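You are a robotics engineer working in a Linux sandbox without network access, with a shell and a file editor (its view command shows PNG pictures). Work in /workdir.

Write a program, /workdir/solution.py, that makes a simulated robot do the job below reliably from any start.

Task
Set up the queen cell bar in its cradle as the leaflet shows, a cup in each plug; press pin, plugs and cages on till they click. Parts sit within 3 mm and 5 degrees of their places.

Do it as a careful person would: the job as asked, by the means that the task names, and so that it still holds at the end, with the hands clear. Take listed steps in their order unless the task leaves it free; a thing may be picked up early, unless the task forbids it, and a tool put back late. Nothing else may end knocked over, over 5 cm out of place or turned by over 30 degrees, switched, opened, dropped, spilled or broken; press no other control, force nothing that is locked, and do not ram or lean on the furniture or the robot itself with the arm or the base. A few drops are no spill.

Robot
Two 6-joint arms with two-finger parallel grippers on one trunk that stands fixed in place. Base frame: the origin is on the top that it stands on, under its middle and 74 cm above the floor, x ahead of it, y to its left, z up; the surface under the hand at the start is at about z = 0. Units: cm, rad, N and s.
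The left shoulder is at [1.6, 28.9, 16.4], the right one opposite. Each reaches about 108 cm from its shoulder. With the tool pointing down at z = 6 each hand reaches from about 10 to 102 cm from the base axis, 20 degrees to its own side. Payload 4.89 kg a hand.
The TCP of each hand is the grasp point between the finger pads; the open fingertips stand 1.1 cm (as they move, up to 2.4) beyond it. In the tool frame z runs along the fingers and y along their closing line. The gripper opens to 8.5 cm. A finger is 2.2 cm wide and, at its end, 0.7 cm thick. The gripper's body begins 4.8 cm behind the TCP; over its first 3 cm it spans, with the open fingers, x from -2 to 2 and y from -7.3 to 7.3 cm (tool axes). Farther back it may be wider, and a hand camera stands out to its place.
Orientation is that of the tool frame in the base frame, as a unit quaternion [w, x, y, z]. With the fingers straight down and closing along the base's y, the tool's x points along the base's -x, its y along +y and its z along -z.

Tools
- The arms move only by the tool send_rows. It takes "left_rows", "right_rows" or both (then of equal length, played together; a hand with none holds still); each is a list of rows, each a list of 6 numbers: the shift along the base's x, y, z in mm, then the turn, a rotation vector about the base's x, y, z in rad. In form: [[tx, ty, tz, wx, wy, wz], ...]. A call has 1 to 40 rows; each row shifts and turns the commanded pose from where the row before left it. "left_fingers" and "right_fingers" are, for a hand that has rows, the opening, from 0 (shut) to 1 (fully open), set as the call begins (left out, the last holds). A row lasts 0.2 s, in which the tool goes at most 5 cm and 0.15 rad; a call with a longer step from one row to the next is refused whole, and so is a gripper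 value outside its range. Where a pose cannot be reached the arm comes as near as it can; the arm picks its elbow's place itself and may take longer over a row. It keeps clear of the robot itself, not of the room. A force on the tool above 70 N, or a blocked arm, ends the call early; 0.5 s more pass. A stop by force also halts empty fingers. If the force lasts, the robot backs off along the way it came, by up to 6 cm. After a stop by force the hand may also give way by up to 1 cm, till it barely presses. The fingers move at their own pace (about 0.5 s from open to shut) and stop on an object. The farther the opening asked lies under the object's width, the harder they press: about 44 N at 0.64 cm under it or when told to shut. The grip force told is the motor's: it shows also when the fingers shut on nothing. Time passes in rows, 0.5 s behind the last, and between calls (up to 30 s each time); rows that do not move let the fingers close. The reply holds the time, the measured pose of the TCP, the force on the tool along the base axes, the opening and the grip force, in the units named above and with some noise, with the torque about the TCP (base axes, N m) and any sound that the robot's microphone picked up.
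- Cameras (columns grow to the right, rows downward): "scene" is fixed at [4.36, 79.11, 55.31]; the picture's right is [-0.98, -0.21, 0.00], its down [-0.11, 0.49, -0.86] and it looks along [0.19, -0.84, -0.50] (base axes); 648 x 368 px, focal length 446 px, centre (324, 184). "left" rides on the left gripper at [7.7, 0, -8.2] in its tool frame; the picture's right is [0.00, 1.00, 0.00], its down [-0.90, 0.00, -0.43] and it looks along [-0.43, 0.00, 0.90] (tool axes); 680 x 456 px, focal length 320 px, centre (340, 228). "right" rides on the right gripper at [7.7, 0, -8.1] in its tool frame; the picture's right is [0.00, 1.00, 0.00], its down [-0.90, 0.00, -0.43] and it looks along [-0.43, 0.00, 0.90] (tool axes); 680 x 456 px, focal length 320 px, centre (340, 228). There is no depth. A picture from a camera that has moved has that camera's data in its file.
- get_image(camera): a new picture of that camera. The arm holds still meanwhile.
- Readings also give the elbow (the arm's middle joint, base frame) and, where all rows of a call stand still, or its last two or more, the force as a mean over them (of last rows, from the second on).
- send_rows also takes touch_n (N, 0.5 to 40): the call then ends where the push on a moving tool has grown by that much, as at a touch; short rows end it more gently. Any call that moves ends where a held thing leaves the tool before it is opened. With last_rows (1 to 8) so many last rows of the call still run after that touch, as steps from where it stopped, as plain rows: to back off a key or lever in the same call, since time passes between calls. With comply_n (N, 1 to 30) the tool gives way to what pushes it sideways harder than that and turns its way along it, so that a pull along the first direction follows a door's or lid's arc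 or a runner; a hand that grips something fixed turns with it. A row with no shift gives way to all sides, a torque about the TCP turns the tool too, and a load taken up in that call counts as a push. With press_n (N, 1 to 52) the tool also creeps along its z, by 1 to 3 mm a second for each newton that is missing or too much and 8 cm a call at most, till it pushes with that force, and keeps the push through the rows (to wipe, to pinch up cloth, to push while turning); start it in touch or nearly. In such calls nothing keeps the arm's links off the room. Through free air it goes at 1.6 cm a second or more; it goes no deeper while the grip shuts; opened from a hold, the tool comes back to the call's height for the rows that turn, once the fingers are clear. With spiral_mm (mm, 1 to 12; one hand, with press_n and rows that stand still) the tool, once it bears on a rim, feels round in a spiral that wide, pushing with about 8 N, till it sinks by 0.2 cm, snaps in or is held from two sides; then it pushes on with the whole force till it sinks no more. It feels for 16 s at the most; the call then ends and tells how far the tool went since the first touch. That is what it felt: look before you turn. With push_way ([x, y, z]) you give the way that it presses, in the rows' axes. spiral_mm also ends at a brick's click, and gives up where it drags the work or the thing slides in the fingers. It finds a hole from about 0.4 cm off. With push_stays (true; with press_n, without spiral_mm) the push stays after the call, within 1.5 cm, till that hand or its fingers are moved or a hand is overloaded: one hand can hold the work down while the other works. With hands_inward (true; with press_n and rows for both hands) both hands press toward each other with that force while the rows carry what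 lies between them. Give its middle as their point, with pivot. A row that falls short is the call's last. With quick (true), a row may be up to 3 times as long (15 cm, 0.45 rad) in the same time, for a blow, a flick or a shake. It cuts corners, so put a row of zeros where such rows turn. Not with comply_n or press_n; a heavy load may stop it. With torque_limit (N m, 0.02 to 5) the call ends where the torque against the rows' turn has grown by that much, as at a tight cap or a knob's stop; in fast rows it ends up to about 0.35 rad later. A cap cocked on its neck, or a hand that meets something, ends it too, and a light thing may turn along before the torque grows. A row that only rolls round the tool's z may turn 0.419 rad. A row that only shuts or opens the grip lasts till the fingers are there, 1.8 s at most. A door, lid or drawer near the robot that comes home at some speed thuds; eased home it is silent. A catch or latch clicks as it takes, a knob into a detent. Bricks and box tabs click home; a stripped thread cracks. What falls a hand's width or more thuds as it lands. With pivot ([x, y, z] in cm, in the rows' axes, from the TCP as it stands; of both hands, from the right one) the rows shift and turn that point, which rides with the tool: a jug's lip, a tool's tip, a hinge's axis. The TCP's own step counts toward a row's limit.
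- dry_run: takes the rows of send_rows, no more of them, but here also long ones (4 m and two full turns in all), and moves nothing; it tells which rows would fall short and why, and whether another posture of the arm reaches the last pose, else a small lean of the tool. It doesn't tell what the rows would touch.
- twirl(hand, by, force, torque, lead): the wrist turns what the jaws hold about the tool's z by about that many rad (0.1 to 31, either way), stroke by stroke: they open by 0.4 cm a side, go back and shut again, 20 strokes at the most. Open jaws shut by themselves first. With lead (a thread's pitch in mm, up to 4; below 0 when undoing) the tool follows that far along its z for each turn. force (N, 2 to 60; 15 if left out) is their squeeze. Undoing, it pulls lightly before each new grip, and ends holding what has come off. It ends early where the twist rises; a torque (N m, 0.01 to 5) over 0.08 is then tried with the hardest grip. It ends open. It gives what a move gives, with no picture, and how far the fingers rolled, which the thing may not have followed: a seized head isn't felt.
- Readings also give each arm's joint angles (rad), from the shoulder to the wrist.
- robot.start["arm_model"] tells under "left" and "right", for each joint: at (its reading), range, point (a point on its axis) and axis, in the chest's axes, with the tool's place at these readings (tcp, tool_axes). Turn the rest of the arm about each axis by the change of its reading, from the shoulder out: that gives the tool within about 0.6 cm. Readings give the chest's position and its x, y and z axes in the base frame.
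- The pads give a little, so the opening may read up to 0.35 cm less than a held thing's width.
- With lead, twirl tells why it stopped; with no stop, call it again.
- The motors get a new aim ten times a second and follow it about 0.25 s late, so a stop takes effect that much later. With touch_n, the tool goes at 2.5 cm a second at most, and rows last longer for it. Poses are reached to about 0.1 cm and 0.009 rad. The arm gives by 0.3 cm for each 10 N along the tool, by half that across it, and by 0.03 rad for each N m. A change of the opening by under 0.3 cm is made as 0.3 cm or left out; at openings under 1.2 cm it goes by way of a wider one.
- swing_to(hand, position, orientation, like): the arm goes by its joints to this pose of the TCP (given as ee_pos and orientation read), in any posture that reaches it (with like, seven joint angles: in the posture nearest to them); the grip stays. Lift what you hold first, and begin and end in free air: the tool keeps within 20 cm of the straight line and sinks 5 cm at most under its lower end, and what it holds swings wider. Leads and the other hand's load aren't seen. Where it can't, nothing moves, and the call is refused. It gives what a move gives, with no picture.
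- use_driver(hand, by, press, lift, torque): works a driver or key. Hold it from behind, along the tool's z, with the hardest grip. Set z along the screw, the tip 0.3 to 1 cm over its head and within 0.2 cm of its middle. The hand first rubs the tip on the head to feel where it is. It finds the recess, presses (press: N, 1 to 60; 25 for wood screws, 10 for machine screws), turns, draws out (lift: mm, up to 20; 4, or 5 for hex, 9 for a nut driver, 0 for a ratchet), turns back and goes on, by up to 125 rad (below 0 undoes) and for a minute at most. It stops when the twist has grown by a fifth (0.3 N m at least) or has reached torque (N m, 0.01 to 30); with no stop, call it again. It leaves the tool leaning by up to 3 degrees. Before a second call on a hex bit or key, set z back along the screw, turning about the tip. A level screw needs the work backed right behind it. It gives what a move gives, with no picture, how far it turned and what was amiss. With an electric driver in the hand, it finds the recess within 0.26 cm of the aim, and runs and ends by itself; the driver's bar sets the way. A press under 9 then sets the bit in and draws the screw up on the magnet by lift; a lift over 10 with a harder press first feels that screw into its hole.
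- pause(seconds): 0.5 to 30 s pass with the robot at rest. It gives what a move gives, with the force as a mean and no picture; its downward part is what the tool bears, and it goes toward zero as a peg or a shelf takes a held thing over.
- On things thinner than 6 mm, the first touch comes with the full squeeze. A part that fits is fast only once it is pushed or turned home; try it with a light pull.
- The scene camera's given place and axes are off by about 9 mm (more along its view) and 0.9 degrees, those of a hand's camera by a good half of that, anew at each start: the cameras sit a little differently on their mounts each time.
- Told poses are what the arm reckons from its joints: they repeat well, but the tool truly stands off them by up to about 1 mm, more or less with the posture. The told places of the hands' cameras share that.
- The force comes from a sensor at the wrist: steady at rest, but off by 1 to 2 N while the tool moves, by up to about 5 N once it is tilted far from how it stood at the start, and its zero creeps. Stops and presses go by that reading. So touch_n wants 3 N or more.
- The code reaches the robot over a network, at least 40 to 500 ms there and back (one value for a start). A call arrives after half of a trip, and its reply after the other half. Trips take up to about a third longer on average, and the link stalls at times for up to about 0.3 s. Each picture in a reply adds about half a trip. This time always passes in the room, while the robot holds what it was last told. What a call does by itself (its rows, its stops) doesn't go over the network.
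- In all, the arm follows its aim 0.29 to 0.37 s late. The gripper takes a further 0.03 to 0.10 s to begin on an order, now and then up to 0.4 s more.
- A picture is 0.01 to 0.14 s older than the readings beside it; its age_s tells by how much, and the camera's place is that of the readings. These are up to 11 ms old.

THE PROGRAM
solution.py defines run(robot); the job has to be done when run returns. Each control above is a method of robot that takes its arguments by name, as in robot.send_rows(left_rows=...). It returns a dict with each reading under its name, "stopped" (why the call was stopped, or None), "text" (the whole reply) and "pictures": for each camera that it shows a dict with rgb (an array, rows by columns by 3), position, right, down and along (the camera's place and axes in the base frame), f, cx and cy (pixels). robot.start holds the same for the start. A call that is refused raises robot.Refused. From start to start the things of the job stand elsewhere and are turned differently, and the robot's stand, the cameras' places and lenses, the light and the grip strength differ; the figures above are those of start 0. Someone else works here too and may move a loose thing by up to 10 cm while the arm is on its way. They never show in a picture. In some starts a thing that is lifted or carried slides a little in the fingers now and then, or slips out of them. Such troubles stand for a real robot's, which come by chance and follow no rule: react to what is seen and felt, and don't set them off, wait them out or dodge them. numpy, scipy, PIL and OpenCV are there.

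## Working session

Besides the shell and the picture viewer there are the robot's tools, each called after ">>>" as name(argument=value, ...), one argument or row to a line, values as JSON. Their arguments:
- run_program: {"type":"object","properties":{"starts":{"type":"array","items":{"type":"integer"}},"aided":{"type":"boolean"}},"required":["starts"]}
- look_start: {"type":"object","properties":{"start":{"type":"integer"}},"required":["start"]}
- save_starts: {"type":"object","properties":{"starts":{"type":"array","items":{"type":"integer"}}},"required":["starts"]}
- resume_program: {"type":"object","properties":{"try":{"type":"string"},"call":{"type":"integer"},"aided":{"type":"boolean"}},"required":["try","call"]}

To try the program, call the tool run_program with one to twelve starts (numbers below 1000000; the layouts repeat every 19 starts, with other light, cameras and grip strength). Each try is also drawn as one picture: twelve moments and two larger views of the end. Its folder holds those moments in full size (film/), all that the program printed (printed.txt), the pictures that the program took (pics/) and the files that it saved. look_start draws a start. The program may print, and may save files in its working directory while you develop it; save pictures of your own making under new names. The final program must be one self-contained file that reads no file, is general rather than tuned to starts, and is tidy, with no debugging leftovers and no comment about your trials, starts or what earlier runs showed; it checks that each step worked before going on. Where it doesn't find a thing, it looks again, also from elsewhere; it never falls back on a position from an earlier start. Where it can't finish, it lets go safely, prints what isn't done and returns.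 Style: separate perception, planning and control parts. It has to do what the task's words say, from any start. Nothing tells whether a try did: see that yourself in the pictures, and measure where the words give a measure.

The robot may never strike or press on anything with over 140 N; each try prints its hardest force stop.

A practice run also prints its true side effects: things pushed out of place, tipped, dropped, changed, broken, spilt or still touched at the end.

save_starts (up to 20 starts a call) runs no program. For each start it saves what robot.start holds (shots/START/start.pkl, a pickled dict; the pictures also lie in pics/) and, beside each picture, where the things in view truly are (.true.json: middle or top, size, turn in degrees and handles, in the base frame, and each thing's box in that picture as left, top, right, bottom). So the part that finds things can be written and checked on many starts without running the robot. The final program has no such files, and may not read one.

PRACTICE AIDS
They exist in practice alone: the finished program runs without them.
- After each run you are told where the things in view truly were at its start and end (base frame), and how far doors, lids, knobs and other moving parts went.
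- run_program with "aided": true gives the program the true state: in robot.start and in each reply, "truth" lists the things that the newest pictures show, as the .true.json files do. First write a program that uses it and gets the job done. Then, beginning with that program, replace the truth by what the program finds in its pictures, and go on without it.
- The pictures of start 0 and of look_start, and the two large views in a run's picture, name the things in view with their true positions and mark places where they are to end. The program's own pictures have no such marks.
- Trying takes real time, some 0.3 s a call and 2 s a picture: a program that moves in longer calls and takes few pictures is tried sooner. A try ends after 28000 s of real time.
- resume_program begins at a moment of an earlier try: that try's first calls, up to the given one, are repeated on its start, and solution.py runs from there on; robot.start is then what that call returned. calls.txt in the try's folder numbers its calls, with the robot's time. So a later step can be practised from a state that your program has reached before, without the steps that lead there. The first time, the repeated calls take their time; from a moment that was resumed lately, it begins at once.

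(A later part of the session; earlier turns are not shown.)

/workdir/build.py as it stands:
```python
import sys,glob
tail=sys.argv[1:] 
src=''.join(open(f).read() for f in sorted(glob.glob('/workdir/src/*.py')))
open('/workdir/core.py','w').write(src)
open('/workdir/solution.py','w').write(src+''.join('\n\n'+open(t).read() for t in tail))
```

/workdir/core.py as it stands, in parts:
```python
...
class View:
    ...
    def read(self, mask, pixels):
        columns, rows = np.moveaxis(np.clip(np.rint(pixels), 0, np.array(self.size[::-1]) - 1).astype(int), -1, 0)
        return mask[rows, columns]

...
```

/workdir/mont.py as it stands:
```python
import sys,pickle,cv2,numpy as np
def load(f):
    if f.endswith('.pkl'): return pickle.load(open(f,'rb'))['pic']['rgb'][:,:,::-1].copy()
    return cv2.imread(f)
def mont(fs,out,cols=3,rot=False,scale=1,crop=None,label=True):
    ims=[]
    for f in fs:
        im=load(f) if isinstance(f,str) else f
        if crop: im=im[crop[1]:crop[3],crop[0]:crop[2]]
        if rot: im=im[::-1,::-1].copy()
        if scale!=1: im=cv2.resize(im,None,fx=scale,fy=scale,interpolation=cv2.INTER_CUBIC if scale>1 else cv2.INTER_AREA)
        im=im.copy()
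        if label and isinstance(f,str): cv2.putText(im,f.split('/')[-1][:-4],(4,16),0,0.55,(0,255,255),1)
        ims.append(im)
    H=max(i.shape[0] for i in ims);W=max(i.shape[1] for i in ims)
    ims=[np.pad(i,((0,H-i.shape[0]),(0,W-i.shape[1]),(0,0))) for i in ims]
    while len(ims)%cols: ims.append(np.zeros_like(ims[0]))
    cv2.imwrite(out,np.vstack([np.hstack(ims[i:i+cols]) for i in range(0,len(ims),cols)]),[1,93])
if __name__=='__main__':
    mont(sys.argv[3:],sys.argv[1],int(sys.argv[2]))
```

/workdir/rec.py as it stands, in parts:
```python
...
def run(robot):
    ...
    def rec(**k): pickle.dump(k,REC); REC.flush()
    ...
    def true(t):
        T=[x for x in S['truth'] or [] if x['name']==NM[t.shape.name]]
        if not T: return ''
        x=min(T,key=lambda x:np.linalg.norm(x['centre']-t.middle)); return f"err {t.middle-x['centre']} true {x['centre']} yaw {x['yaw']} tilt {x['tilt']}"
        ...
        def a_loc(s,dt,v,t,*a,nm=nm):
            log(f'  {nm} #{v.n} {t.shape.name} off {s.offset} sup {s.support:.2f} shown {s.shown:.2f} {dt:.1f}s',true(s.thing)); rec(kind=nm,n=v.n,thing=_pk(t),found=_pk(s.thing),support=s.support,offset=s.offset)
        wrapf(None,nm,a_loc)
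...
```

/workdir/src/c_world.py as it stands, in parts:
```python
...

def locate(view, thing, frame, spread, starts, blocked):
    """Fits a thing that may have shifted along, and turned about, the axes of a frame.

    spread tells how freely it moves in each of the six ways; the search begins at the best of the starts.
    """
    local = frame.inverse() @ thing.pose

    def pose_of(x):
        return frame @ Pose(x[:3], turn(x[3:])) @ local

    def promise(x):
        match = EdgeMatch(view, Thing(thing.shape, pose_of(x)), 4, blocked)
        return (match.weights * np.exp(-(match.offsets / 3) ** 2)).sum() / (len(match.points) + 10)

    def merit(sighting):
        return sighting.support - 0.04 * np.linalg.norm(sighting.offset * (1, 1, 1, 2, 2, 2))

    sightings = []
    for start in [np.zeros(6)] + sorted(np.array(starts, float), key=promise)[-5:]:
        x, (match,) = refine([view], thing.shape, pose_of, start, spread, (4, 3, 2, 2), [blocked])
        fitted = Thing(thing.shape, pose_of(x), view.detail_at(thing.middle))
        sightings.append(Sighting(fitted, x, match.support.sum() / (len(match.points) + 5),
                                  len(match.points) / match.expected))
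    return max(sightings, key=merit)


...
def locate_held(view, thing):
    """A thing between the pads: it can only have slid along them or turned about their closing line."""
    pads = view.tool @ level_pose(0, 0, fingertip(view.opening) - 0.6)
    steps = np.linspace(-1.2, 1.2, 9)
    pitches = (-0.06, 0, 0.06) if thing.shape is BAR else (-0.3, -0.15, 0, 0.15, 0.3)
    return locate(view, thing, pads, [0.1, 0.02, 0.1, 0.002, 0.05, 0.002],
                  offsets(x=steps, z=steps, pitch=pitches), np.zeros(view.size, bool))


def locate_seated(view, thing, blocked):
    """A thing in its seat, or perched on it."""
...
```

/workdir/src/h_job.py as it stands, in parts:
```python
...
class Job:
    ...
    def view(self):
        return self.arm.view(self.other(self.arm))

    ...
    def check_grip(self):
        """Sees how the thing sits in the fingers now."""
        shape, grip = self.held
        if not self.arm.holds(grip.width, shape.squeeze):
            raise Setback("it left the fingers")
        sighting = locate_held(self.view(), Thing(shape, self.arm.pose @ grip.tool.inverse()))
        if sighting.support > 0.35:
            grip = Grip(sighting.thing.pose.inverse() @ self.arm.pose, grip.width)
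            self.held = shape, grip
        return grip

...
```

```bash
cd /workdir; cat src/d_kin.py src/e_plan.py src/f_grasp.py
```

```text
# =============================================================================
# Planning
# =============================================================================

class Kinematics:
    """Closed-form model of one arm, elbow up.  The left arm mirrors the right one."""

    UPPER, FORE, OFFSET, WRIST, TOOL = 42.5, 39.22, 13.4, 10.0, 24.2

    def __init__(self, model, chest):
        base = np.add(model["point"][0], chest)
        self.base = base
        self.mirror = np.array([1.0, -np.sign(base[1]), 1.0])
        limits = np.delete(np.array(model["range"]), 2, axis=0)
        self.low, self.high = limits[:, 0] + 0.06, limits[:, 1] - 0.06
        self.low[2] = 0.3

    def solve(self, p, R):
        """Joint angles for rows of poses, whether they exist, and the arm's spheres by link."""
        base = self.base * self.mirror
        x, z = R[:, :, 0] * self.mirror, R[:, :, 2] * self.mirror
        centre = p * self.mirror - self.TOOL * z
        d = centre - base
        radius = np.hypot(d[:, 0], d[:, 1])
        q1 = np.arctan2(d[:, 1], d[:, 0]) - np.arcsin(np.minimum(self.OFFSET / radius, 1))
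        out = np.column_stack([np.cos(q1), np.sin(q1), 0 * q1])
        side = np.cross(UP, out)
        link = unit(np.cross(z, side))
        wrist = centre - self.WRIST * link - self.OFFSET * side
        ahead, height = ((wrist - base) * out).sum(1), wrist[:, 2] - base[2]
        bend = (ahead ** 2 + height ** 2 - self.UPPER ** 2 - self.FORE ** 2) / (2 * self.UPPER * self.FORE)
        q3 = np.arccos(np.clip(bend, -1, 1))
        q2 = np.arctan2(ahead, height) - np.arctan2(self.FORE * np.sin(q3), self.UPPER + self.FORE * np.cos(q3))
        q4 = q2 + q3 + np.arctan2(link[:, 2], (link * out).sum(1))
        q5 = np.arccos(np.clip((z * side).sum(1), -1, 1))
        q6 = np.arctan2((np.cross(x, link) * z).sum(1), -(link * x).sum(1))
        q = np.column_stack([q1, q2, q3, q4, q5, q6])
        exists = (radius > self.OFFSET + 2) & (np.abs(bend) < 1) & (np.sin(q5) > 0.25)
        exists &= ((q > self.low) & (q < self.high)).all(1)
        elbow = base + self.UPPER * (np.sin(q2)[:, None] * out + np.cos(q2)[:, None] * UP)
        root = base + 0 * out

        def capsule(a, b, size, count):
            points = np.linspace(a, b, count, axis=1) * self.mirror
            return np.concatenate([points, np.full(points.shape[:2] + (1,), size)], axis=2)

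        links = {
            "column": capsule(root - 14 * UP, root, 7.6, 3),
            "shoulder": capsule(root + 4 * side, root + 15.5 * side, 6.4, 4),
            "upper": capsule(root + 13.8 * side, elbow + 13.8 * side, 5.3, 11),
            "elbow": capsule(elbow + 15.5 * side, elbow + 0.7 * side, 6.4, 4),
            "fore": capsule(elbow + 0.7 * side, wrist + 0.7 * side, 4.6, 12),
            "wrist": np.concatenate([capsule(wrist - side, wrist + 13.4 * side, 4.6, 5),
                                     capsule(centre - 7 * link, centre + link, 4.4, 3),
                                     capsule(centre - 2.5 * z, centre + 8 * z, 4.4, 4)], axis=1),
            "cuff": capsule(wrist + 0.7 * side, wrist + 0.7 * side, 7.2, 1),
        }
        return q, exists, links

    def spheres(self, pose, opening):
        """The whole arm with its hand at one pose."""
        p, R = stacked([pose])
        hand = carried(np.vstack(hand_spheres(opening)), p, R)
        return np.concatenate([*self.solve(p, R)[2].values(), hand], axis=1)[0]

    def pose_at(self, q1, q2, q3):
        """The tool's pose, pointing down, at these angles of the first three joints."""
        out = heading(q1)
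        ahead = self.UPPER * np.sin(q2) + self.FORE * np.sin(q2 + q3) + self.WRIST
        height = self.UPPER * np.cos(q2) + self.FORE * np.cos(q2 + q3) - self.TOOL
        p = self.base + (ahead * out + self.OFFSET * np.cross(UP, out) + height * UP) * self.mirror
        return Pose(p, tool_axes(q1 * self.mirror[1]))


def gap_between(a, b):
    """Least distance, for each pose, between spheres a (poses, n, 4) and b (poses or 1, m, 4)."""
    u, v = a[..., :3], b[..., :3]
    square = (u ** 2).sum(2)[:, :, None] + (v ** 2).sum(2)[:, None] - 2 * u @ v.transpose(0, 2, 1)
    return (np.sqrt(square.clip(0)) - a[:, :, None, 3] - b[:, None, :, 3]).min((1, 2))


def carried(spheres, p, R):
    """Spheres of the tool frame in the base frame, for rows of poses."""
    centres = np.einsum("nij,mj->nmi", R, spheres[:, :3]) + p[:, None]
    return np.concatenate([centres, np.broadcast_to(spheres[:, 3:], centres.shape[:2] + (1,))], axis=2)


def coordinates(pose):
    """A tool pose as x, y, z, yaw, tilt, roll; paths are straight lines in these."""
    return np.r_[pose.p, tool_angles(pose.R)]


def poses_along(rows):
    return rows[:, :3], Rotation.from_euler("ZYX", rows[:, 3:]).as_matrix() @ TOOL_DOWN


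def divided(a, b, shift, angle):
    """Even steps from a to b, both included, none longer than this shift and angle."""
    count = max(np.linalg.norm(b[:3] - a[:3]) / shift, np.linalg.norm(b[3:] - a[3:]) / angle)
    return np.linspace(a, b, int(count) + 2)


class Clearance:
    """Tells how much room one arm has among the obstacles and beside the other arm."""

    MAST = np.array([(-0.15 * z, 0, z, 6.0) for z in range(2, 70, 4)])
    FAR = 5.0

    def __init__(self, arm, other_spheres, obstacles):
        self.arm = arm
        self.others = np.vstack([other_spheres, self.MAST])[None]
        self.tree = cKDTree(obstacles, balanced_tree=False)

    def from_things(self, spheres, over_table=0.0):
        reach = spheres[..., 3].max() + self.FAR
        distance = self.tree.query(spheres[..., :3], distance_upper_bound=reach)[0]
        return (np.minimum(distance, spheres[..., 2] + over_table) - spheres[..., 3]).min(1)

    def measure(self, p, R, opening, load=None):
        """For rows of poses: spare room to the things, spare room to the robot, joint angles."""
        q, exists, links = self.arm.solve(p, R)
        room, body = np.full(len(p), -np.inf), np.full(len(p), -np.inf)
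        if not exists.any():
            return room, body, q
        p, R, links = p[exists], R[exists], {name: spheres[exists] for name, spheres in links.items()}

        def joined(*names):
            return np.concatenate([links[name] for name in names], axis=1)

        pads, hand = (carried(spheres, p, R) for spheres in hand_spheres(opening))
        spare = [self.from_things(pads, 1.1) - 0.2, self.from_things(hand) - 0.6,
                 self.from_things(joined("wrist", "fore", "cuff")) - 2.0]
        hand = np.concatenate([hand, pads[:, ::6]], axis=1)
        if load is not None:
            load = carried(load, p, R)
            spare.append(self.from_things(load))
            hand = np.concatenate([hand, load], axis=1)
        moving = np.concatenate([hand, joined("wrist", "fore", "elbow", "upper")], axis=1)
        gaps = [gap_between(hand, joined("column", "shoulder", "upper")) - 2.5,
                gap_between(hand, links["fore"]) - 2.0,
                gap_between(links["wrist"], joined("column", "shoulder")) - 3.0,
                gap_between(moving, self.others) - 2.5]
        room[exists], body[exists] = np.min(spare, axis=0).clip(max=self.FAR), np.min(gaps, axis=0)
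        return room, body, q

    def along(self, poses, opening, load=None):
        """Least spare room, to the things and to the robot, over some poses."""
        room, body, _ = self.measure(*stacked(poses), opening, load)
        return room.min(), body.min()


class Router:
    """Finds a free way between two tool poses as a list of corners."""

    WANTED_ROOM = 1.2

    def __init__(self, clearance, opening, load=None):
        self.clearance, self.opening, self.load = clearance, opening, load

    def routes(self, start, goal):
        """Yields free routes, the plainest first."""
        room, body, q = self.clearance.measure(*stacked([start, goal]), self.opening, self.load)
        if not np.isfinite(body[1]):
            return
        a, b = coordinates(start), coordinates(goal)
        sign = self.clearance.arm.mirror[1]
        expected = a[3] + sign * ((q[1, 0] - q[1, 5]) - (q[0, 0] - q[0, 5]))
        b[3] = expected + wrap(b[3] - expected)
        for route in self.candidates(a, b):
            if self.is_free(route, room, min(0.0, body.min() - 0.05)):
                yield route

    def candidates(self, a, b):
        def raised(corner, z, upright=False):
            return np.r_[corner[:2], max(z, corner[2]), corner[3], corner[4:] * (not upright)]

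        yield [a, b]
        top = max(a[2], b[2])
        for z in top + np.array([0, 3, 7, 12, 20]):
            yield [a, raised(a, z), raised(b, z), b]
        for z in (max(top, 20), 36):
            yield [a, raised(a, z), raised(a, z, True), raised(b, z, True), raised(b, z), b]
        random = np.random.default_rng(0)
        base = self.clearance.arm.base

        def outward(corner):
            via = corner + np.r_[random.normal(0, 5, 3), random.normal(0, 0.3, 2), 0]
            via[:2] += random.uniform(0, 16) * unit(corner[:2] - base[:2])
            via[2] = np.clip(via[2] + random.uniform(0, 20), 12, 50)
            via[4:] *= random.uniform(0, 1)
            return via

        for attempt in range(120):
            vias = [outward(a), outward(b)]
            if attempt % 3 == 0:
                vias = [vias[attempt // 3 % 2]]
            elif attempt % 3 == 1:
                vias.insert(1, outward(np.r_[40, base[1] / 2, 20, (a[3:] + b[3:]) / 2]))
            yield [a, raised(a, a[2] + attempt % 2 * 4), *vias, raised(b, b[2] + attempt % 2 * 4), b]

    def is_free(self, route, end_rooms, least_body):
        rows = np.vstack([divided(a, b, 1.5, 0.08) for a, b in zip(route, route[1:])])
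        p, R = poses_along(rows)
        q, exists, _ = self.clearance.arm.solve(p, R)
        if not exists[1:].all() or np.abs(np.diff(q, axis=0)).max() > 0.5:
            return False
        steps = np.abs(np.diff(rows, axis=0)) @ [1, 1, 1, 10, 10, 10]
        way = np.r_[0, np.cumsum(steps)]
        wanted = np.minimum(np.minimum(end_rooms[0] + 0.1 * way, end_rooms[1] + 0.1 * (way[-1] - way)) - 0.1,
                            self.WANTED_ROOM)
        for some in (slice(3, None, 6), slice(1, None)):
            room, body, _ = self.clearance.measure(p[some], R[some], self.opening, self.load)
            if (room < wanted[some]).any() or (body < least_body).any():
                return False
        return True


@dataclass(eq=False)
class Grip:
    """How the hand holds a thing: the tool's pose in the thing's frame."""

    tool: Pose
    width: float
    merit: float = 0.0


def grip_at(tip, axes, width, merit):
    return Grip(Pose(np.asarray(tip, float) - fingertip(width) * axes[:, 2], axes), width, merit)


def side_grip(part, slant, stances, lowest, shallow):
    """The grip, at a slant from the part's axis, in which the pads cover most of its band; or None.

    The pads stay over the part's z = lowest, and shallow cm over the table in each of the stances.
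    """
    axes = tool_axes(0, slant)
    tips = np.array(offsets(x=np.arange(-1.5, 1.5, 0.03), z=np.arange(-1, part.length + 1, 0.04)))[:, :3]
    pad = tips[:, None] + [x * axes[:, 0] - z * axes[:, 2] for x in (-PAD_HALF_WIDTH, PAD_HALF_WIDTH) for z in (0, 3)]
    over_table = {UPRIGHT: pad[..., 2], INVERTED: part.length - pad[..., 2],
                  LYING: part.radius + (1 if slant >= 0 else -1) * pad[..., 0]}
    allowed = np.all([over_table[stance].min(1) >= shallow for stance in stances], axis=0) & (pad[..., 2].min(1) >= lowest)
    tips = tips[allowed]
    if not len(tips):
        return None
    band = (np.arange(*part.band, 0.05)[:, None] * UP - tips[:, None]) @ axes
    depth = np.minimum(PAD_HALF_WIDTH - np.abs(band[..., 0]), np.minimum(-band[..., 2], 3 + band[..., 2]))
    covered = 0.05 * ((depth + 0.1) / 0.4).clip(0, 1).sum(1)
    off_middle = np.linalg.norm(tips - 0.8 * axes[:, 2] - max(lowest + 1.4, part.length / 2) * UP, axis=1)
    best = (covered.clip(max=1.8) - 0.02 * off_middle).argmax()
    if covered[best] < 0.18:
        return None
    return grip_at(tips[best], axes, part.width, 0.7 * np.log(min(covered[best], 1.5)))


@functools.cache
def grips_for(shape, stances, to_seat):
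    """The grips in which a thing can be taken from, and set down in, the given stances."""
    if shape is BAR:
        return [grip_at((x, 0, BAR.floor + PAD_HALF_WIDTH * abs(np.sin(tilt))), tool_axes(0, tilt), BAR.width,
                        -0.08 * abs(x) - 1.5 * abs(tilt))
                for x in (0, 3.5, -3.5, 6.5, -6.5, 9.5, -9.5) for tilt in (0, 0.3, -0.3, 0.6, -0.6)]
    grips = []
    for degrees, shallow in itertools.product([*range(-165, 181, 15), 55, 65, 70], (0.1, 1.15)):
        slant = np.radians(degrees)
        leans = [{UPRIGHT: abs(degrees), LYING: abs(90 - abs(degrees)), INVERTED: 180 - abs(degrees)}[stance]
                 for stance in stances + (UPRIGHT,) * to_seat]
        if max(leans) <= 75 and (shallow < 1 or shape is CAGE and LYING in stances):
            grip = side_grip(shape, slant, stances, shape.floor if to_seat else -np.inf, shallow)
            if grip:
                grip.merit -= 0.3 * np.sum(np.radians(leans) ** 2) + 0.3 * (degrees < 0) * to_seat + 0.3 * (shallow > 1)
                grips.append(grip)
    if set(stances) == {LYING} and not to_seat:
        for side, height in itertools.product((1, -1), (0.15, shape.radius - 0.3)):
            axes = np.column_stack([(0, side, 0), (0, 0, side), (1, 0, 0)])
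            grips.append(grip_at((shape.radius - height, 0, shape.length / 2), axes, shape.length, -1.0 - height / 3))
    return grips


def stand_off(tool, distance):
    """Back from a grasp, on a line from which the camera sees between the fingers."""
    return tool.shifted(distance * (-tool.axis if tool.R[2, 0] > 0 else UP))


def viewpoint(point, distance, yaw, tilt):
    """The tool pose at which the camera looks at a point from this distance, clear of the fingers."""
    axes = tool_axes(yaw, tilt)
    return Pose(point - axes @ CAMERA_MOUNT.apply(np.array([0, -2, distance])), axes)


@dataclass(eq=False)
class Stop:
    """One end of a transfer: the thing's pose, turned about its own axis as it suits the arm."""

    pose: Pose
    opening: float
    merit: float


@dataclass(eq=False)
class Transfer:
    arm: str
    thing: Thing
    grip: Grip
    pick: Stop
    place: Stop
    to_seat: bool

    @property
    def merit(self):
        return self.grip.merit + self.pick.merit + self.place.merit


class Planner:
    """Chooses arm and grip so that a thing can be both taken and put where it belongs."""

    STAND_OFF = 6.0
    LEAST_ROOM = -0.25
    GOOD_MERIT = 1.0

    def __init__(self, models, resting_spheres, bench):
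        self.models, self.resting_spheres, self.bench = models, resting_spheres, bench
        self.shunned = []  # tool poses at which something went wrong

    def clearance(self, arm, without=None, seat=None):
        """Room for one arm while the other rests.  What lies under a seat is left out: the grips keep over it."""
        points = self.bench.obstacles(without)
        if seat is not None:
            under = points[:, 2] < seat.pose.p[2] + seat.shape.floor
            points = points[~(under & (np.linalg.norm(points[:, :2] - seat.pose.p[:2], axis=1) < 3))]
        other = next(spheres for name, spheres in self.resting_spheres.items() if name != arm)
        return Clearance(self.models[arm], other, points)

    def clearance_at(self, arm, thing):
        """Room for taking a thing, which may be perched on its seat."""
        return self.clearance(arm, thing, thing if thing.pose.p[2] > RAIL_TOP - 0.2 else None)

    def best_stop(self, clearance, shape, poses, grip):
        """Of some poses of a thing, the one at which the hand has most room to hold it, come and go; or None."""
        best = None
        for slack, cost in ((1.3, 0.0), (0.6, 0.25)):
            opening = min(grip.width + slack, FULL_OPENING)
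            tools = [pose @ grip.tool for pose in poses]
            room, body, q = clearance.measure(*stacked(tools), opening)
            usable = np.flatnonzero((room > self.LEAST_ROOM) & (body > 0))
            if not len(usable):
                continue
            ways = [[stand_off(tools[i], d) for d in (1.5, 3.5, self.STAND_OFF)]
                    + [tools[i].shifted(z * UP) for z in (2, self.STAND_OFF)] for i in usable]
            rooms, bodies, _ = clearance.measure(*stacked(sum(ways, [])), opening)
            room = np.minimum(room[usable], rooms.reshape(len(usable), -1).min(1))
            body = np.minimum(body[usable], bodies.reshape(len(usable), -1).min(1))
            merit = (room.clip(max=1.0) + 5 * room.clip(max=0.1) + 0.15 * body.clip(max=3) - cost
                     - 0.03 * q[usable, 5] ** 2 - 0.3 * np.cos(q[usable, 4]) ** 2)
            merit -= [1.5 * sum(tools[i].is_near(pose, 1.5, 0.4) for pose in self.shunned) for i in usable]
            merit[(room < self.LEAST_ROOM) | (body < 0)] = -np.inf
            i = merit.argmax()
            if merit[i] > (best.merit if best else -np.inf):
                best = Stop(poses[usable[i]], opening, merit[i])
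            if best and room[i] > 0.7:
                break
        return best

    @staticmethod
    def spun(shape, pose):
        """The poses in which a thing looks as it does in this one."""
        count = 24 if shape is not BAR and abs(pose.axis[2]) > 0.5 else 2
        return [pose @ level_pose(0, 0, 0, 2 * np.pi * i / count) for i in range(count)]

    def transfers(self, thing, targets, to_seat, without=None):
        """All feasible ways to bring a thing to one of the target poses, the best first."""
        shape = thing.shape
        stances = (thing.stance,) if to_seat else (thing.stance, round(targets[0].axis[2]))
        places = [pose for target in targets for pose in self.spun(shape, target)]
        found = []
        for arm in self.models:
            at_pick = self.clearance_at(arm, without or thing)
            at_place = self.clearance(arm, without or thing, Thing(shape, targets[0]) if to_seat else None)
            for grip in sorted(grips_for(shape, stances, to_seat), key=lambda grip: -grip.merit):
                if any(other.arm == arm and other.merit > grip.merit + 3.6 for other in found):
                    break
                pick = self.best_stop(at_pick, shape, self.spun(shape, thing.pose), grip)
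                place = pick and self.best_stop(at_place, shape, places, grip)
                if place:
                    found.append(Transfer(arm, thing, grip, pick, place, to_seat))
        return sorted(found, key=lambda transfer: -transfer.merit)

    def free_spots(self, shape, stance, without=None):
        """Resting poses in the open, on the near side of the bench, the roomiest first."""
        points = self.bench.obstacles(without)
        tree = cKDTree(np.vstack([points[:, :2], *(model.base[:2] for model in self.models.values())]))
        spots = np.array(offsets(x=np.arange(16, 52, 2.0), y=np.arange(-36, 37, 2.0)))[:, :2]
        yaws = [0.0] if shape is not BAR and stance != LYING else np.arange(8) * np.pi / 4
        outlines = np.array([shape.resting(stance, 0, 0, yaw).apply(shape.spheres[:, :3])[:, :2] for yaw in yaws])
        room = tree.query(spots[:, None, None] + outlines)[0].min(2)
        merit = room.clip(max=8) - 0.04 * np.abs(spots - (30, 0)).sum(1)[:, None]
        poses = []
        while len(poses) < 3 * len(yaws) and merit.max() > 2:
            i = merit.max(1).argmax()
            poses += [shape.resting(stance, *spots[i], yaw) for yaw, spare in zip(yaws, room[i]) if spare > 3]
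            merit[np.linalg.norm(spots - spots[i], axis=1) < 12] = 0
        return poses

    def relocation(self, thing, seat):
        """A move to the open table from where the thing can go to its seat, and the lesser merit of the two moves."""
        shape, options = thing.shape, [(-np.inf, None)]
        for stance in [s for s in shape.stances if s != INVERTED and abs(s - thing.stance) < 2]:
            onward = [(ways[0].merit, pose) for pose in self.free_spots(shape, stance, thing)
                      if (ways := self.transfers(Thing(shape, pose), [seat], True, thing))]
            for merit, _ in sorted(onward, key=lambda way: -way[0])[::4]:
                ways = self.transfers(thing, [pose for other, pose in onward if other >= merit], False)
                options += [(min(merit, way.merit), way) for way in ways[:1]]
        return max(options, key=lambda option: option[0])

    def next_transfer(self, shape, seat, busy_arm):
        """The best move toward filling a seat, or None.  The arm that is out is kept in use if it does as well."""
        things = self.bench.loose_ones(shape)
        perched = [thing for thing in things if thing.overlaps(Thing(shape, seat))]
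        ways = [way for thing in perched or things for way in self.transfers(thing, [seat], True)]
        best = max(ways, key=lambda way: way.merit + 0.3 * (way.arm == busy_arm), default=None)
        if best and (perched or best.merit > self.GOOD_MERIT):
            return best
        for thing in things:
            merit, way = self.relocation(thing, seat)
            if merit > (best.merit + 0.8 if best else -np.inf):
                return way
        return best

    def way_to_table(self, arm, shape, grip):
        """Where a held thing can be set down, or None."""
        clearance = self.clearance(arm)
        for stance in shape.stances:
            poses = [pose for spot in self.free_spots(shape, stance) for pose in self.spun(shape, spot)]
            stop = self.best_stop(clearance, shape, poses, grip) if poses else None
            if stop:
                return stop
        return None

    def viewpoints(self, point, distance, angles, opening):
        """Rows of merit, arm and tool pose for looking at a point, given pairs of yaw and tilt."""
        poses = [viewpoint(point, distance, yaw, tilt) for yaw, tilt in angles]
        rows = []
        for arm in self.models:
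            room, body, q = self.clearance(arm).measure(*stacked(poses), opening)
            merit = 0.2 * room.clip(max=3) + 0.1 * body.clip(max=3) - 0.03 * q[:, 5] ** 2
            rows += [(merit[i] - 0.5 * abs(angles[i][1] - angles[0][1]), arm, poses[i])
                     for i in np.flatnonzero((room > 1.2) & (body > 0.3))]
        return rows
```

```bash
cd /workdir; cat devlib.py t8.py t1.py; ls runs; cat runs/015*/log.txt | head -50
```

```text
import pickle,glob,sys,time,json,os
sys.path.insert(0,'/workdir')
from core import *
from mont import mont
np.set_printoptions(suppress=True,linewidth=170,precision=3)
ST=pickle.load(open('/workdir/shots/0/start.pkl','rb'))
KIN={h:Kinematics(ST['arm_model'][h],ST['chest position']) for h in('left','right')}
def tool(rd,h):
    w,x,y,z=rd[h+'_orientation']; return Pose(np.array(rd[h+'_ee_pos'],float),Rotation.from_quat([x,y,z,w]).as_matrix())
def mkview(s,cams):
    h=s['hand']; o='left' if h=='right' else 'right'; rd=s['read']; t=tool(rd,h)
    sph=np.vstack([np.concatenate(list(KIN[h].solve(*stacked([t]))[2].values()),1)[0],KIN[o].spheres(tool(rd,o),rd[o+'_opening'])])
    v=View(s['pic'],cams[h],t,min(8.5,max(0,rd[h+'_opening'])),sph); v.rgb=s['pic']['rgb']; v.tag=s.get('tag'); v.hand=h; v.truth=s.get('truth'); return v
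def load(d):
    cams={h:Camera() for h in KIN}
    return [mkview(s,cams) for s in pickle.load(open(d+'/shots.pkl','rb'))],cams
def bgr(v): return v.rgb[:,:,::-1].copy()
def outline(im,m,col):
    cv2.drawContours(im,cv2.findContours(m.astype(np.uint8),cv2.RETR_LIST,cv2.CHAIN_APPROX_NONE)[0],-1,col,1); return im
def classes(v):
    im=np.zeros(v.size+(3,),np.uint8)
    for k,c in dict(table=(90,110,60),blue=(255,0,0),orange=(0,140,255),brown=(20,40,130),cream=(200,240,255),dark=(0,0,0)).items(): im[v.colours[k]]=c
    return outline(im,v.blocked,(255,0,255))
def zoom(v,things,c=None,w=50,s=3,cols=((0,255,255),(255,0,255),(0,255,0))):
    if c is None: c=v.project(things[0].middle)
    x0,y0=int(c[0]-w),int(c[1]-w)
    im=cv2.warpAffine(bgr(v),np.float32([[s,0,(.5-x0)*s-.5],[0,s,(.5-y0)*s-.5]]),(int(2*w*s),int(2*w*s)),flags=cv2.INTER_CUBIC)
    for t,col in zip(things,list(cols)*9):
        P,_=t.shape.edges(t.pose.inverse().apply(v.pose.p))
        for p in v.project(t.pose.apply(P)): cv2.circle(im,(int((p[0]-x0+.5)*s),int((p[1]-y0+.5)*s)),1,col,-1)
    return im
_=0
NAMES={'cell bar':BAR,'cell cup':CUP,'cup plug':PLUG,'queen cage':CAGE,'year pin':PIN}
def setup(d):
    V,cams=load(d); S=[v for v in V if v.tag=='survey']; c=find_cradle(S); ps=[]
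    for h in cams: ps.append(calibrate([v for v in V if v.tag=='cal' and v.hand==h],c)[0])
    c=level_pose(*(ps[0].p+ps[1].p)/2,(ps[0].yaw+ps[1].yaw)/2)
    return V,S,cams,c
from rv import *
R=Run('015'); cams={h:R.view([n for n,r in R.V.items() if r['hand']==h][0]).camera for h in KIN}
R2=Run('014'); cases=[]
for f,h,s in (('pin2','right',PIN),('plug2','left',PLUG),('plug1','left',PLUG),('cup2','left',CUP),('cup1','left',CUP),('cage2','right',CAGE),('cage3','right',CAGE)):
    d=pickle.load(open(f'runs/011_start0/{f}.pkl','rb')); t=tool(d['last'],h).shifted(cams[h].lift)
    v=View(d['pic'],cams[h],t,d['last'][h+'_opening'],np.zeros((0,4))); v.rgb=d['pic']['rgb']
    x=min([x for x in d['truth'] if NAMES.get(x['name']) is s],key=lambda x:np.linalg.norm(x['centre']-t.p))
    cases.append((f,v,Thing(s,Pose(x['centre']-s.middle,np.eye(3)))))
cases.append(('pin14',R2.view(24),Thing(PIN,Pose(np.array([37.5,-.1,6.2]),np.eye(3)))))
rng=np.random.default_rng(0); ims=[]
for f,v,t in cases:
    s=locate_held(v,t); print(f,s.offset,round(s.support,2)); ims.append(label(auto(v,[s.thing],400),f))
    pads=v.tool@level_pose(0,0,1.8); E=[]
    for i in range(12):
        x=rng.uniform(-1,1,3)*(.8,.8,.25); g=Thing(t.shape,pads@Pose(np.array([x[0],0,x[1]]),turn([0,x[2],0]))@pads.inverse()@s.thing.pose)
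        r=locate_held(v,g); E.append((np.linalg.norm(r.thing.pose.p-s.thing.pose.p),np.arccos(min(1,r.thing.pose.axis@s.thing.pose.axis)),r.support))
    print(np.array(E).T.round(2))
mont(ims,'v/m.jpg',4)
from devlib import *
ims=[]; E={}
for st in (1,3,4,7,10):
    V,S,cams,c=setup(f'runs/013_start{st}')
    free=TableMap.share(S,[v.colours['table'] for v in S])>0
    t=time.time(); lf=find_leaflet(free); bar=find_bar(S); T={}
    for v in S:
        for x in v.truth: T[(x['name'],*x['centre'])]=x
    print(st,c.p,np.degrees(c.yaw).round(2),'bar',bar and (bar.pose.p,np.degrees(bar.pose.yaw).round(1),np.array(bar.info)),[(x['centre'],x['yaw']) for x in T.values() if x['name'] =='cell bar'],round(time.time()-t,1))
    cnt={k:0 for k in T if k[0] in NAMES and k[0]!='cell bar'}; t=time.time()
    for i,v in enumerate(V):
        ign=v.blocked|v.silhouette([Thing(CRADLE,c),lf],2)
        for p in find_parts(v,ign):
            m=[x for x in v.truth if NAMES.get(x['name']) is p.shape and np.linalg.norm(x['centre']-p.middle)<1]
            bad=not m
            if m:
                x=m[0]; k=(x['name'],*x['centre'])
                if v.tag=='survey': cnt[k]+=1
                ya=np.degrees(wrap(np.arctan2(p.pose.axis[1],p.pose.axis[0])-np.radians(x['yaw'])+(np.pi if p.shape is PIN else 0))) if p.stance==0 else 0
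                bad=p.stance!=p.shape.stances[0] or 30<abs(ya)<150; ya=(ya+90)%180-90
                if not bad: E.setdefault((p.shape.name,v.tag),[]).append(np.r_[(p.middle-x['centre'])[:2],ya,p.info])
            if bad: print('  BAD',i,p.shape.name,p.middle,bool(m),np.round(p.info,2),round(p.detail)); ims.append(zoom(v,[p],w=40,s=3))
    print('  seen',sorted(cnt.values()),[k for k in cnt if cnt[k]<2],round((time.time()-t)/len(V),2))
for k in sorted(E): e=np.array(E[k]); print(k,len(e),'sd',e[:,:3].std(0),'max',abs(e[:,:3]).max(0),'misfit',e[:,3].mean().round(2),e[:,3].max().round(2),'sup',e[:,4].mean().round(2),e[:,4].min().round(2),'merit',np.sort(e[:,5])[:3])
mont(ims[:40],'v/m.jpg',8)
002_start7
003_start0
004_start0
005_start0
006_start0
007_start0
008_start0
009_start0
010_start0
011_start0
012_start0
012_start1
012_start2
013_start0
013_start1
013_start10
013_start3
013_start4
013_start5
013_start6
013_start7
013_start9
014_start0
015_start0
calibrate 6 [37.45  0.04  0.  ] 90.0 0.84 corr [ 0.38 -0.3  -0.21] lift [0.   0.   0.04]
calibrate 6 [37.49  0.07  0.  ] 90.21 0.8 corr [-0.07 -0.   -0.25] lift [0.   0.   0.06]
survey done 110.4 ['bar', 'cage', 'cage', 'cage', 'cage', 'cup', 'cup', 'cup', 'cup', 'pin', 'plug', 'plug', 'plug', 'plug']
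  locate_resting #21 plug off [ 0.02 -0.01 -0.   -0.    0.    0.  ] sup 0.71 shown 1.00 0.0s err [-0.04 -0.02 -0.  ] true [17.1, 4.7, 1.1] yaw 133.0 tilt 0
  locate_resting #22 plug off [ 0.03  0.    0.    0.    0.   -0.  ] sup 0.77 shown 1.00 0.1s err [-0.03 -0.01  0.  ] true [17.1, 4.7, 1.1] yaw 133.0 tilt 0
  locate_resting #23 plug off [ 0.02  0.04  0.   -0.   -0.   -0.  ] sup 0.82 shown 1.00 0.0s err [-0.04  0.02  0.  ] true [17.1, 4.7, 1.1] yaw 133.0 tilt 0
  locate_resting #24 cup off [ 0.04  0.03 -0.    0.   -0.    0.  ] sup 0.59 shown 1.00 0.0s err [-0.03  0.05 -0.05] true [20.2, 26.3, 0.9] yaw -109.0 tilt 0
  locate_resting #25 cup off [ 0.02  0.03  0.    0.    0.   -0.  ] sup 0.78 shown 1.00 0.0s err [-0.05  0.04 -0.05] true [20.2, 26.3, 0.9] yaw -109.0 tilt 0
  locate_resting #26 cup off [ 0.08  0.1  -0.    0.    0.    0.  ] sup 0.76 shown 1.00 0.0s err [ 0.01  0.11 -0.05] true [20.2, 26.3, 0.9] yaw -109.0 tilt 0
  locate_resting #27 pin off [ 0.03  0.02 -0.    0.    0.    0.03] sup 0.63 shown 1.00 0.0s err [-0.04  0.11 -0.  ] true [41.7, -35.8, 0.8] yaw -63.0 tilt 90
  locate_resting #28 pin off [ 0.05  0.05 -0.    0.    0.    0.05] sup 0.52 shown 1.00 0.0s err [-0.02  0.13 -0.  ] true [41.7, -35.8, 0.8] yaw -63.0 tilt 90
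  locate_resting #29 pin off [ 0.02  0.04 -0.    0.    0.    0.04] sup 0.55 shown 1.00 0.0s err [-0.05  0.13 -0.  ] true [41.7, -35.8, 0.8] yaw -63.0 tilt 90
  locate_resting #30 cage off [-0.01  0.08 -0.    0.    0.   -0.01] sup 0.70 shown 1.00 0.0s err [-0.06  0.09 -0.02] true [27.4, -46.1, 1.5] yaw -34.0 tilt 91
  locate_resting #31 cage off [ 0.01  0.09 -0.    0.    0.   -0.01] sup 0.61 shown 1.00 0.0s err [-0.04  0.11 -0.02] true [27.4, -46.1, 1.5] yaw -34.0 tilt 91
  locate_resting #32 cage off [-0.01  0.07  0.    0.    0.   -0.01] sup 0.70 shown 1.00 0.0s err [-0.06  0.08 -0.02] true [27.4, -46.1, 1.5] yaw -34.0 tilt 91
END 223.8 32 cpu 9
```

```bash
cd /workdir; python build.py; python t8.py
```

```text
pin2 [ 0.034  0.02  -0.044 -0.     0.042 -0.   ] 0.69
[[0.19 0.88 0.24 0.28 0.11 0.2  0.05 0.06 0.08 0.23 0.31 0.06]
 [0.02 0.36 0.   0.   0.01 0.01 0.02 0.02 0.   0.01 0.02 0.02]
 [0.7  0.64 0.7  0.69 0.7  0.66 0.7  0.7  0.7  0.7  0.69 0.7 ]]
plug2 [-0.015  0.032 -0.011  0.    -0.022 -0.   ] 0.55
[[0.24 0.18 0.14 0.22 0.13 0.07 0.07 0.07 0.06 0.12 0.15 0.1 ]
 [0.02 0.03 0.   0.02 0.02 0.02 0.03 0.02 0.01 0.03 0.02 0.02]
 [0.54 0.55 0.54 0.54 0.56 0.56 0.55 0.55 0.55 0.55 0.56 0.56]]
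plug1 [ 0.058  0.072  0.052  0.    -0.042 -0.   ] 0.51
[[0.11 0.14 0.21 0.05 0.23 0.1  0.2  0.03 0.07 0.13 0.05 0.03]
 [0.   0.01 0.   0.   0.   0.01 0.02 0.01 0.   0.   0.   0.01]
 [0.54 0.54 0.53 0.55 0.53 0.54 0.49 0.54 0.55 0.54 0.55 0.54]]
cup2 [-0.002  0.041  0.047  0.     0.014  0.   ] 0.47
[[0.17 0.03 0.23 0.59 0.25 0.03 0.12 0.47 0.12 0.23 0.18 1.94]
 [0.11 0.01 0.22 0.56 0.13 0.   0.01 0.02 0.01 0.02 0.01 0.54]
 [0.45 0.49 0.41 0.5  0.48 0.48 0.5  0.49 0.5  0.5  0.5  0.54]]
cup1 [ 0.916  0.019 -1.195 -0.    -0.116  0.   ] 0.51
[[0.06 0.13 0.08 0.01 0.18 0.1  0.11 0.08 0.11 0.12 0.11 0.07]
 [0.05 0.04 0.06 0.01 0.02 0.   0.01 0.02 0.07 0.01 0.07 0.01]
 [0.5  0.5  0.5  0.51 0.5  0.5  0.51 0.51 0.5  0.5  0.5  0.51]]
cage2 [-0.009  0.01   0.221 -0.     0.014 -0.   ] 0.64
[[0.04 0.04 0.09 0.06 0.56 0.97 0.5  0.04 1.42 0.03 0.83 0.75]
 [0.01 0.   0.01 0.   0.09 0.14 0.07 0.01 0.21 0.   0.1  0.1 ]
 [0.64 0.65 0.65 0.65 0.66 0.64 0.6  0.64 0.66 0.64 0.61 0.61]]
cage3 [-0.031  0.001  0.125 -0.002 -0.006 -0.003] 0.7
[[1.44 0.03 0.01 0.03 0.12 0.03 0.02 0.87 0.03 0.85 0.89 0.55]
 [0.19 0.   0.   0.   0.   0.   0.   0.11 0.   0.1  0.11 0.08]
 [0.6  0.72 0.72 0.73 0.7  0.72 0.73 0.63 0.72 0.61 0.62 0.59]]
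pin14 [ 0.024 -0.027 -0.054  0.     0.048  0.   ] 0.61
[[0.59 0.34 0.63 0.14 0.15 0.03 0.1  0.05 0.68 0.22 1.05 0.54]
 [0.3  0.   0.3  0.01 0.01 0.01 0.   0.03 0.27 0.01 0.45 0.28]
 [0.68 0.6  0.67 0.63 0.62 0.62 0.59 0.61 0.64 0.61 0.6  0.65]]
```

View /workdir/v/m.jpg

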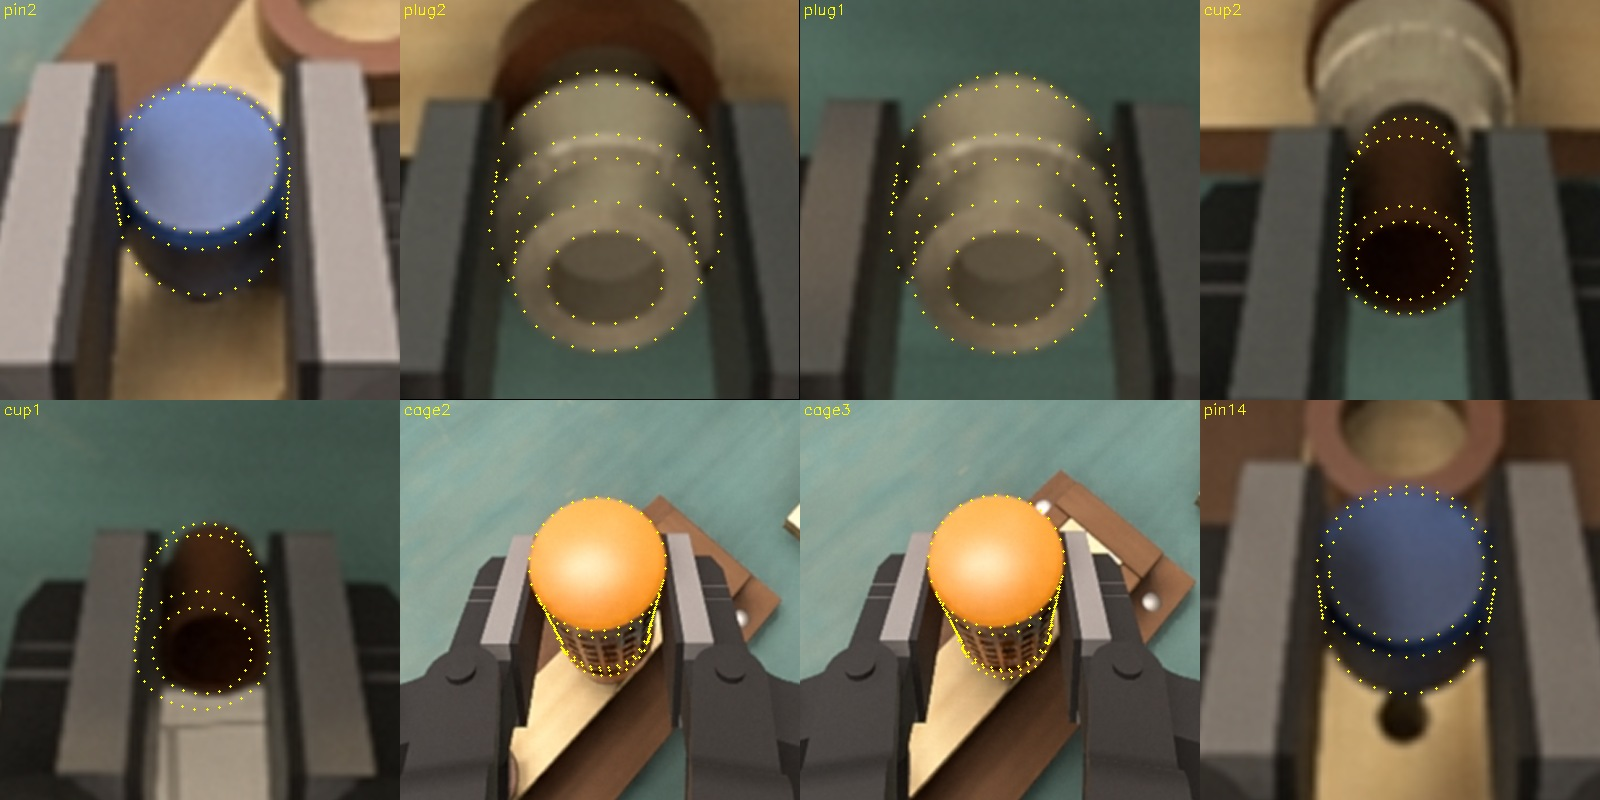

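```bash
cd /workdir; python - <<'E'
import re
p='src/c_world.py'; s=open(p).read()
s=s.replace("""        return sighting.support - 0.04 * np.linalg.norm(sighting.offset * (1, 1, 1, 2, 2, 2))
""","""        moved = np.linalg.norm(sighting.offset * (1, 1, 1, 2, 2, 2))
        return sighting.support - 0.04 * moved - doubt * min(1.0, moved / 0.5)
""").replace("def locate(view, thing, frame, spread, starts, blocked):","def locate(view, thing, frame, spread, starts, blocked, doubt=0.0):")
s=s.replace("np.zeros(view.size, bool))\n\n\ndef locate_seated","np.zeros(view.size, bool), doubt=0.12)\n\n\ndef locate_seated")
open(p,'w').write(s)
p='src/h_job.py'; s=open(p).read()
s=s.replace("if sighting.support > 0.35:\n            grip","if sighting.support > 0.35 and np.linalg.norm(sighting.offset * (1, 0, 0.7, 0, 2, 0)) > 0.22:\n            grip")
open(p,'w').write(s)
p='rec.py'; s=open(p).read()
s=s.replace("""{dt:.1f}s',true(s.thing)); rec(""","""{dt:.1f}s',true(s.thing),'GUESS '+true(t).split('true')[0] if nm=='locate_held' else ''); rec(""")
open(p,'w').write(s)
E
python build.py rec.py
```

```text
(no output)
```

>>> run_program(
  starts=[0],
  aided=true,
)

```text
start 0: the program ran to its end; ended at 937 s after 439 calls; force stops 0; side effects: none; picture: runs/016_start0/film.png
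truly, at the start (base frame, cm): cell bar middle [21.9, -23.5, 0.9], turned 77.0 degrees; cell cup middle [48.3, 0.6, 0.9], turned -151.0 degrees; cell cup middle [47.1, 9.3, 0.9], turned 25.0 degrees; cell cup middle [20.2, 26.3, 0.9], turned -109.0 degrees; cell cup middle [29.5, 31.5, 0.9], turned 136.0 degrees; cup plug middle [17.1, 4.7, 1.1], turned 133.0 degrees; queen cage middle [51.1, -25.8, 1.5], turned -92.0 degrees; cup plug middle [29.3, 35.8, 1.1], turned -63.0 degrees; queen cage middle [32.6, -23.8, 1.5], turned -165.0 degrees; cup plug middle [15.9, 31.4, 1.1], turned 176.0 degrees; queen cage middle [58.0, -29.9, 1.5], turned -69.0 degrees; cup plug middle [43.4, 16.0, 1.1], turned -178.0 degrees; queen cage middle [27.4, -46.1, 1.5], turned -34.0 degrees; year pin middle [41.7, -35.8, 0.8], turned -63.0 degrees; leaflet middle [65.7, -0.8, 13.3], turned -85.0 degrees
truly, at the end (base frame, cm): cell bar middle [37.5, 0.0, 3.5], turned 90.0 degrees; cell cup middle [37.5, -9.5, 6.2], turned -166.0 degrees; cell cup middle [37.5, -3.5, 6.2], turned 10.0 degrees; cell cup middle [37.5, 3.5, 6.2], turned -79.0 degrees; cell cup middle [37.5, 9.5, 6.2], turned 105.0 degrees; cup plug middle [37.5, -9.5, 4.8], turned 133.0 degrees; queen cage middle [37.5, -3.5, 7.2], turned 34.0 degrees; cup plug middle [37.5, -3.5, 4.8], turned -139.0 degrees; queen cage middle [37.5, 9.5, 7.2], turned 45.0 degrees; cup plug middle [37.5, 9.5, 4.8], turned -153.0 degrees; queen cage middle [37.5, -9.5, 7.2], turned 31.0 degrees; cup plug middle [37.5, 3.5, 4.8], turned 108.0 degrees; queen cage middle [37.5, 3.5, 7.2], turned -180.0 degrees; year pin middle [37.5, 0.0, 3.8], turned -70.0 degrees
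The cage: it is not home yet.
The cage: it lies otherwise than planned for.
The cell bar is set up.
```

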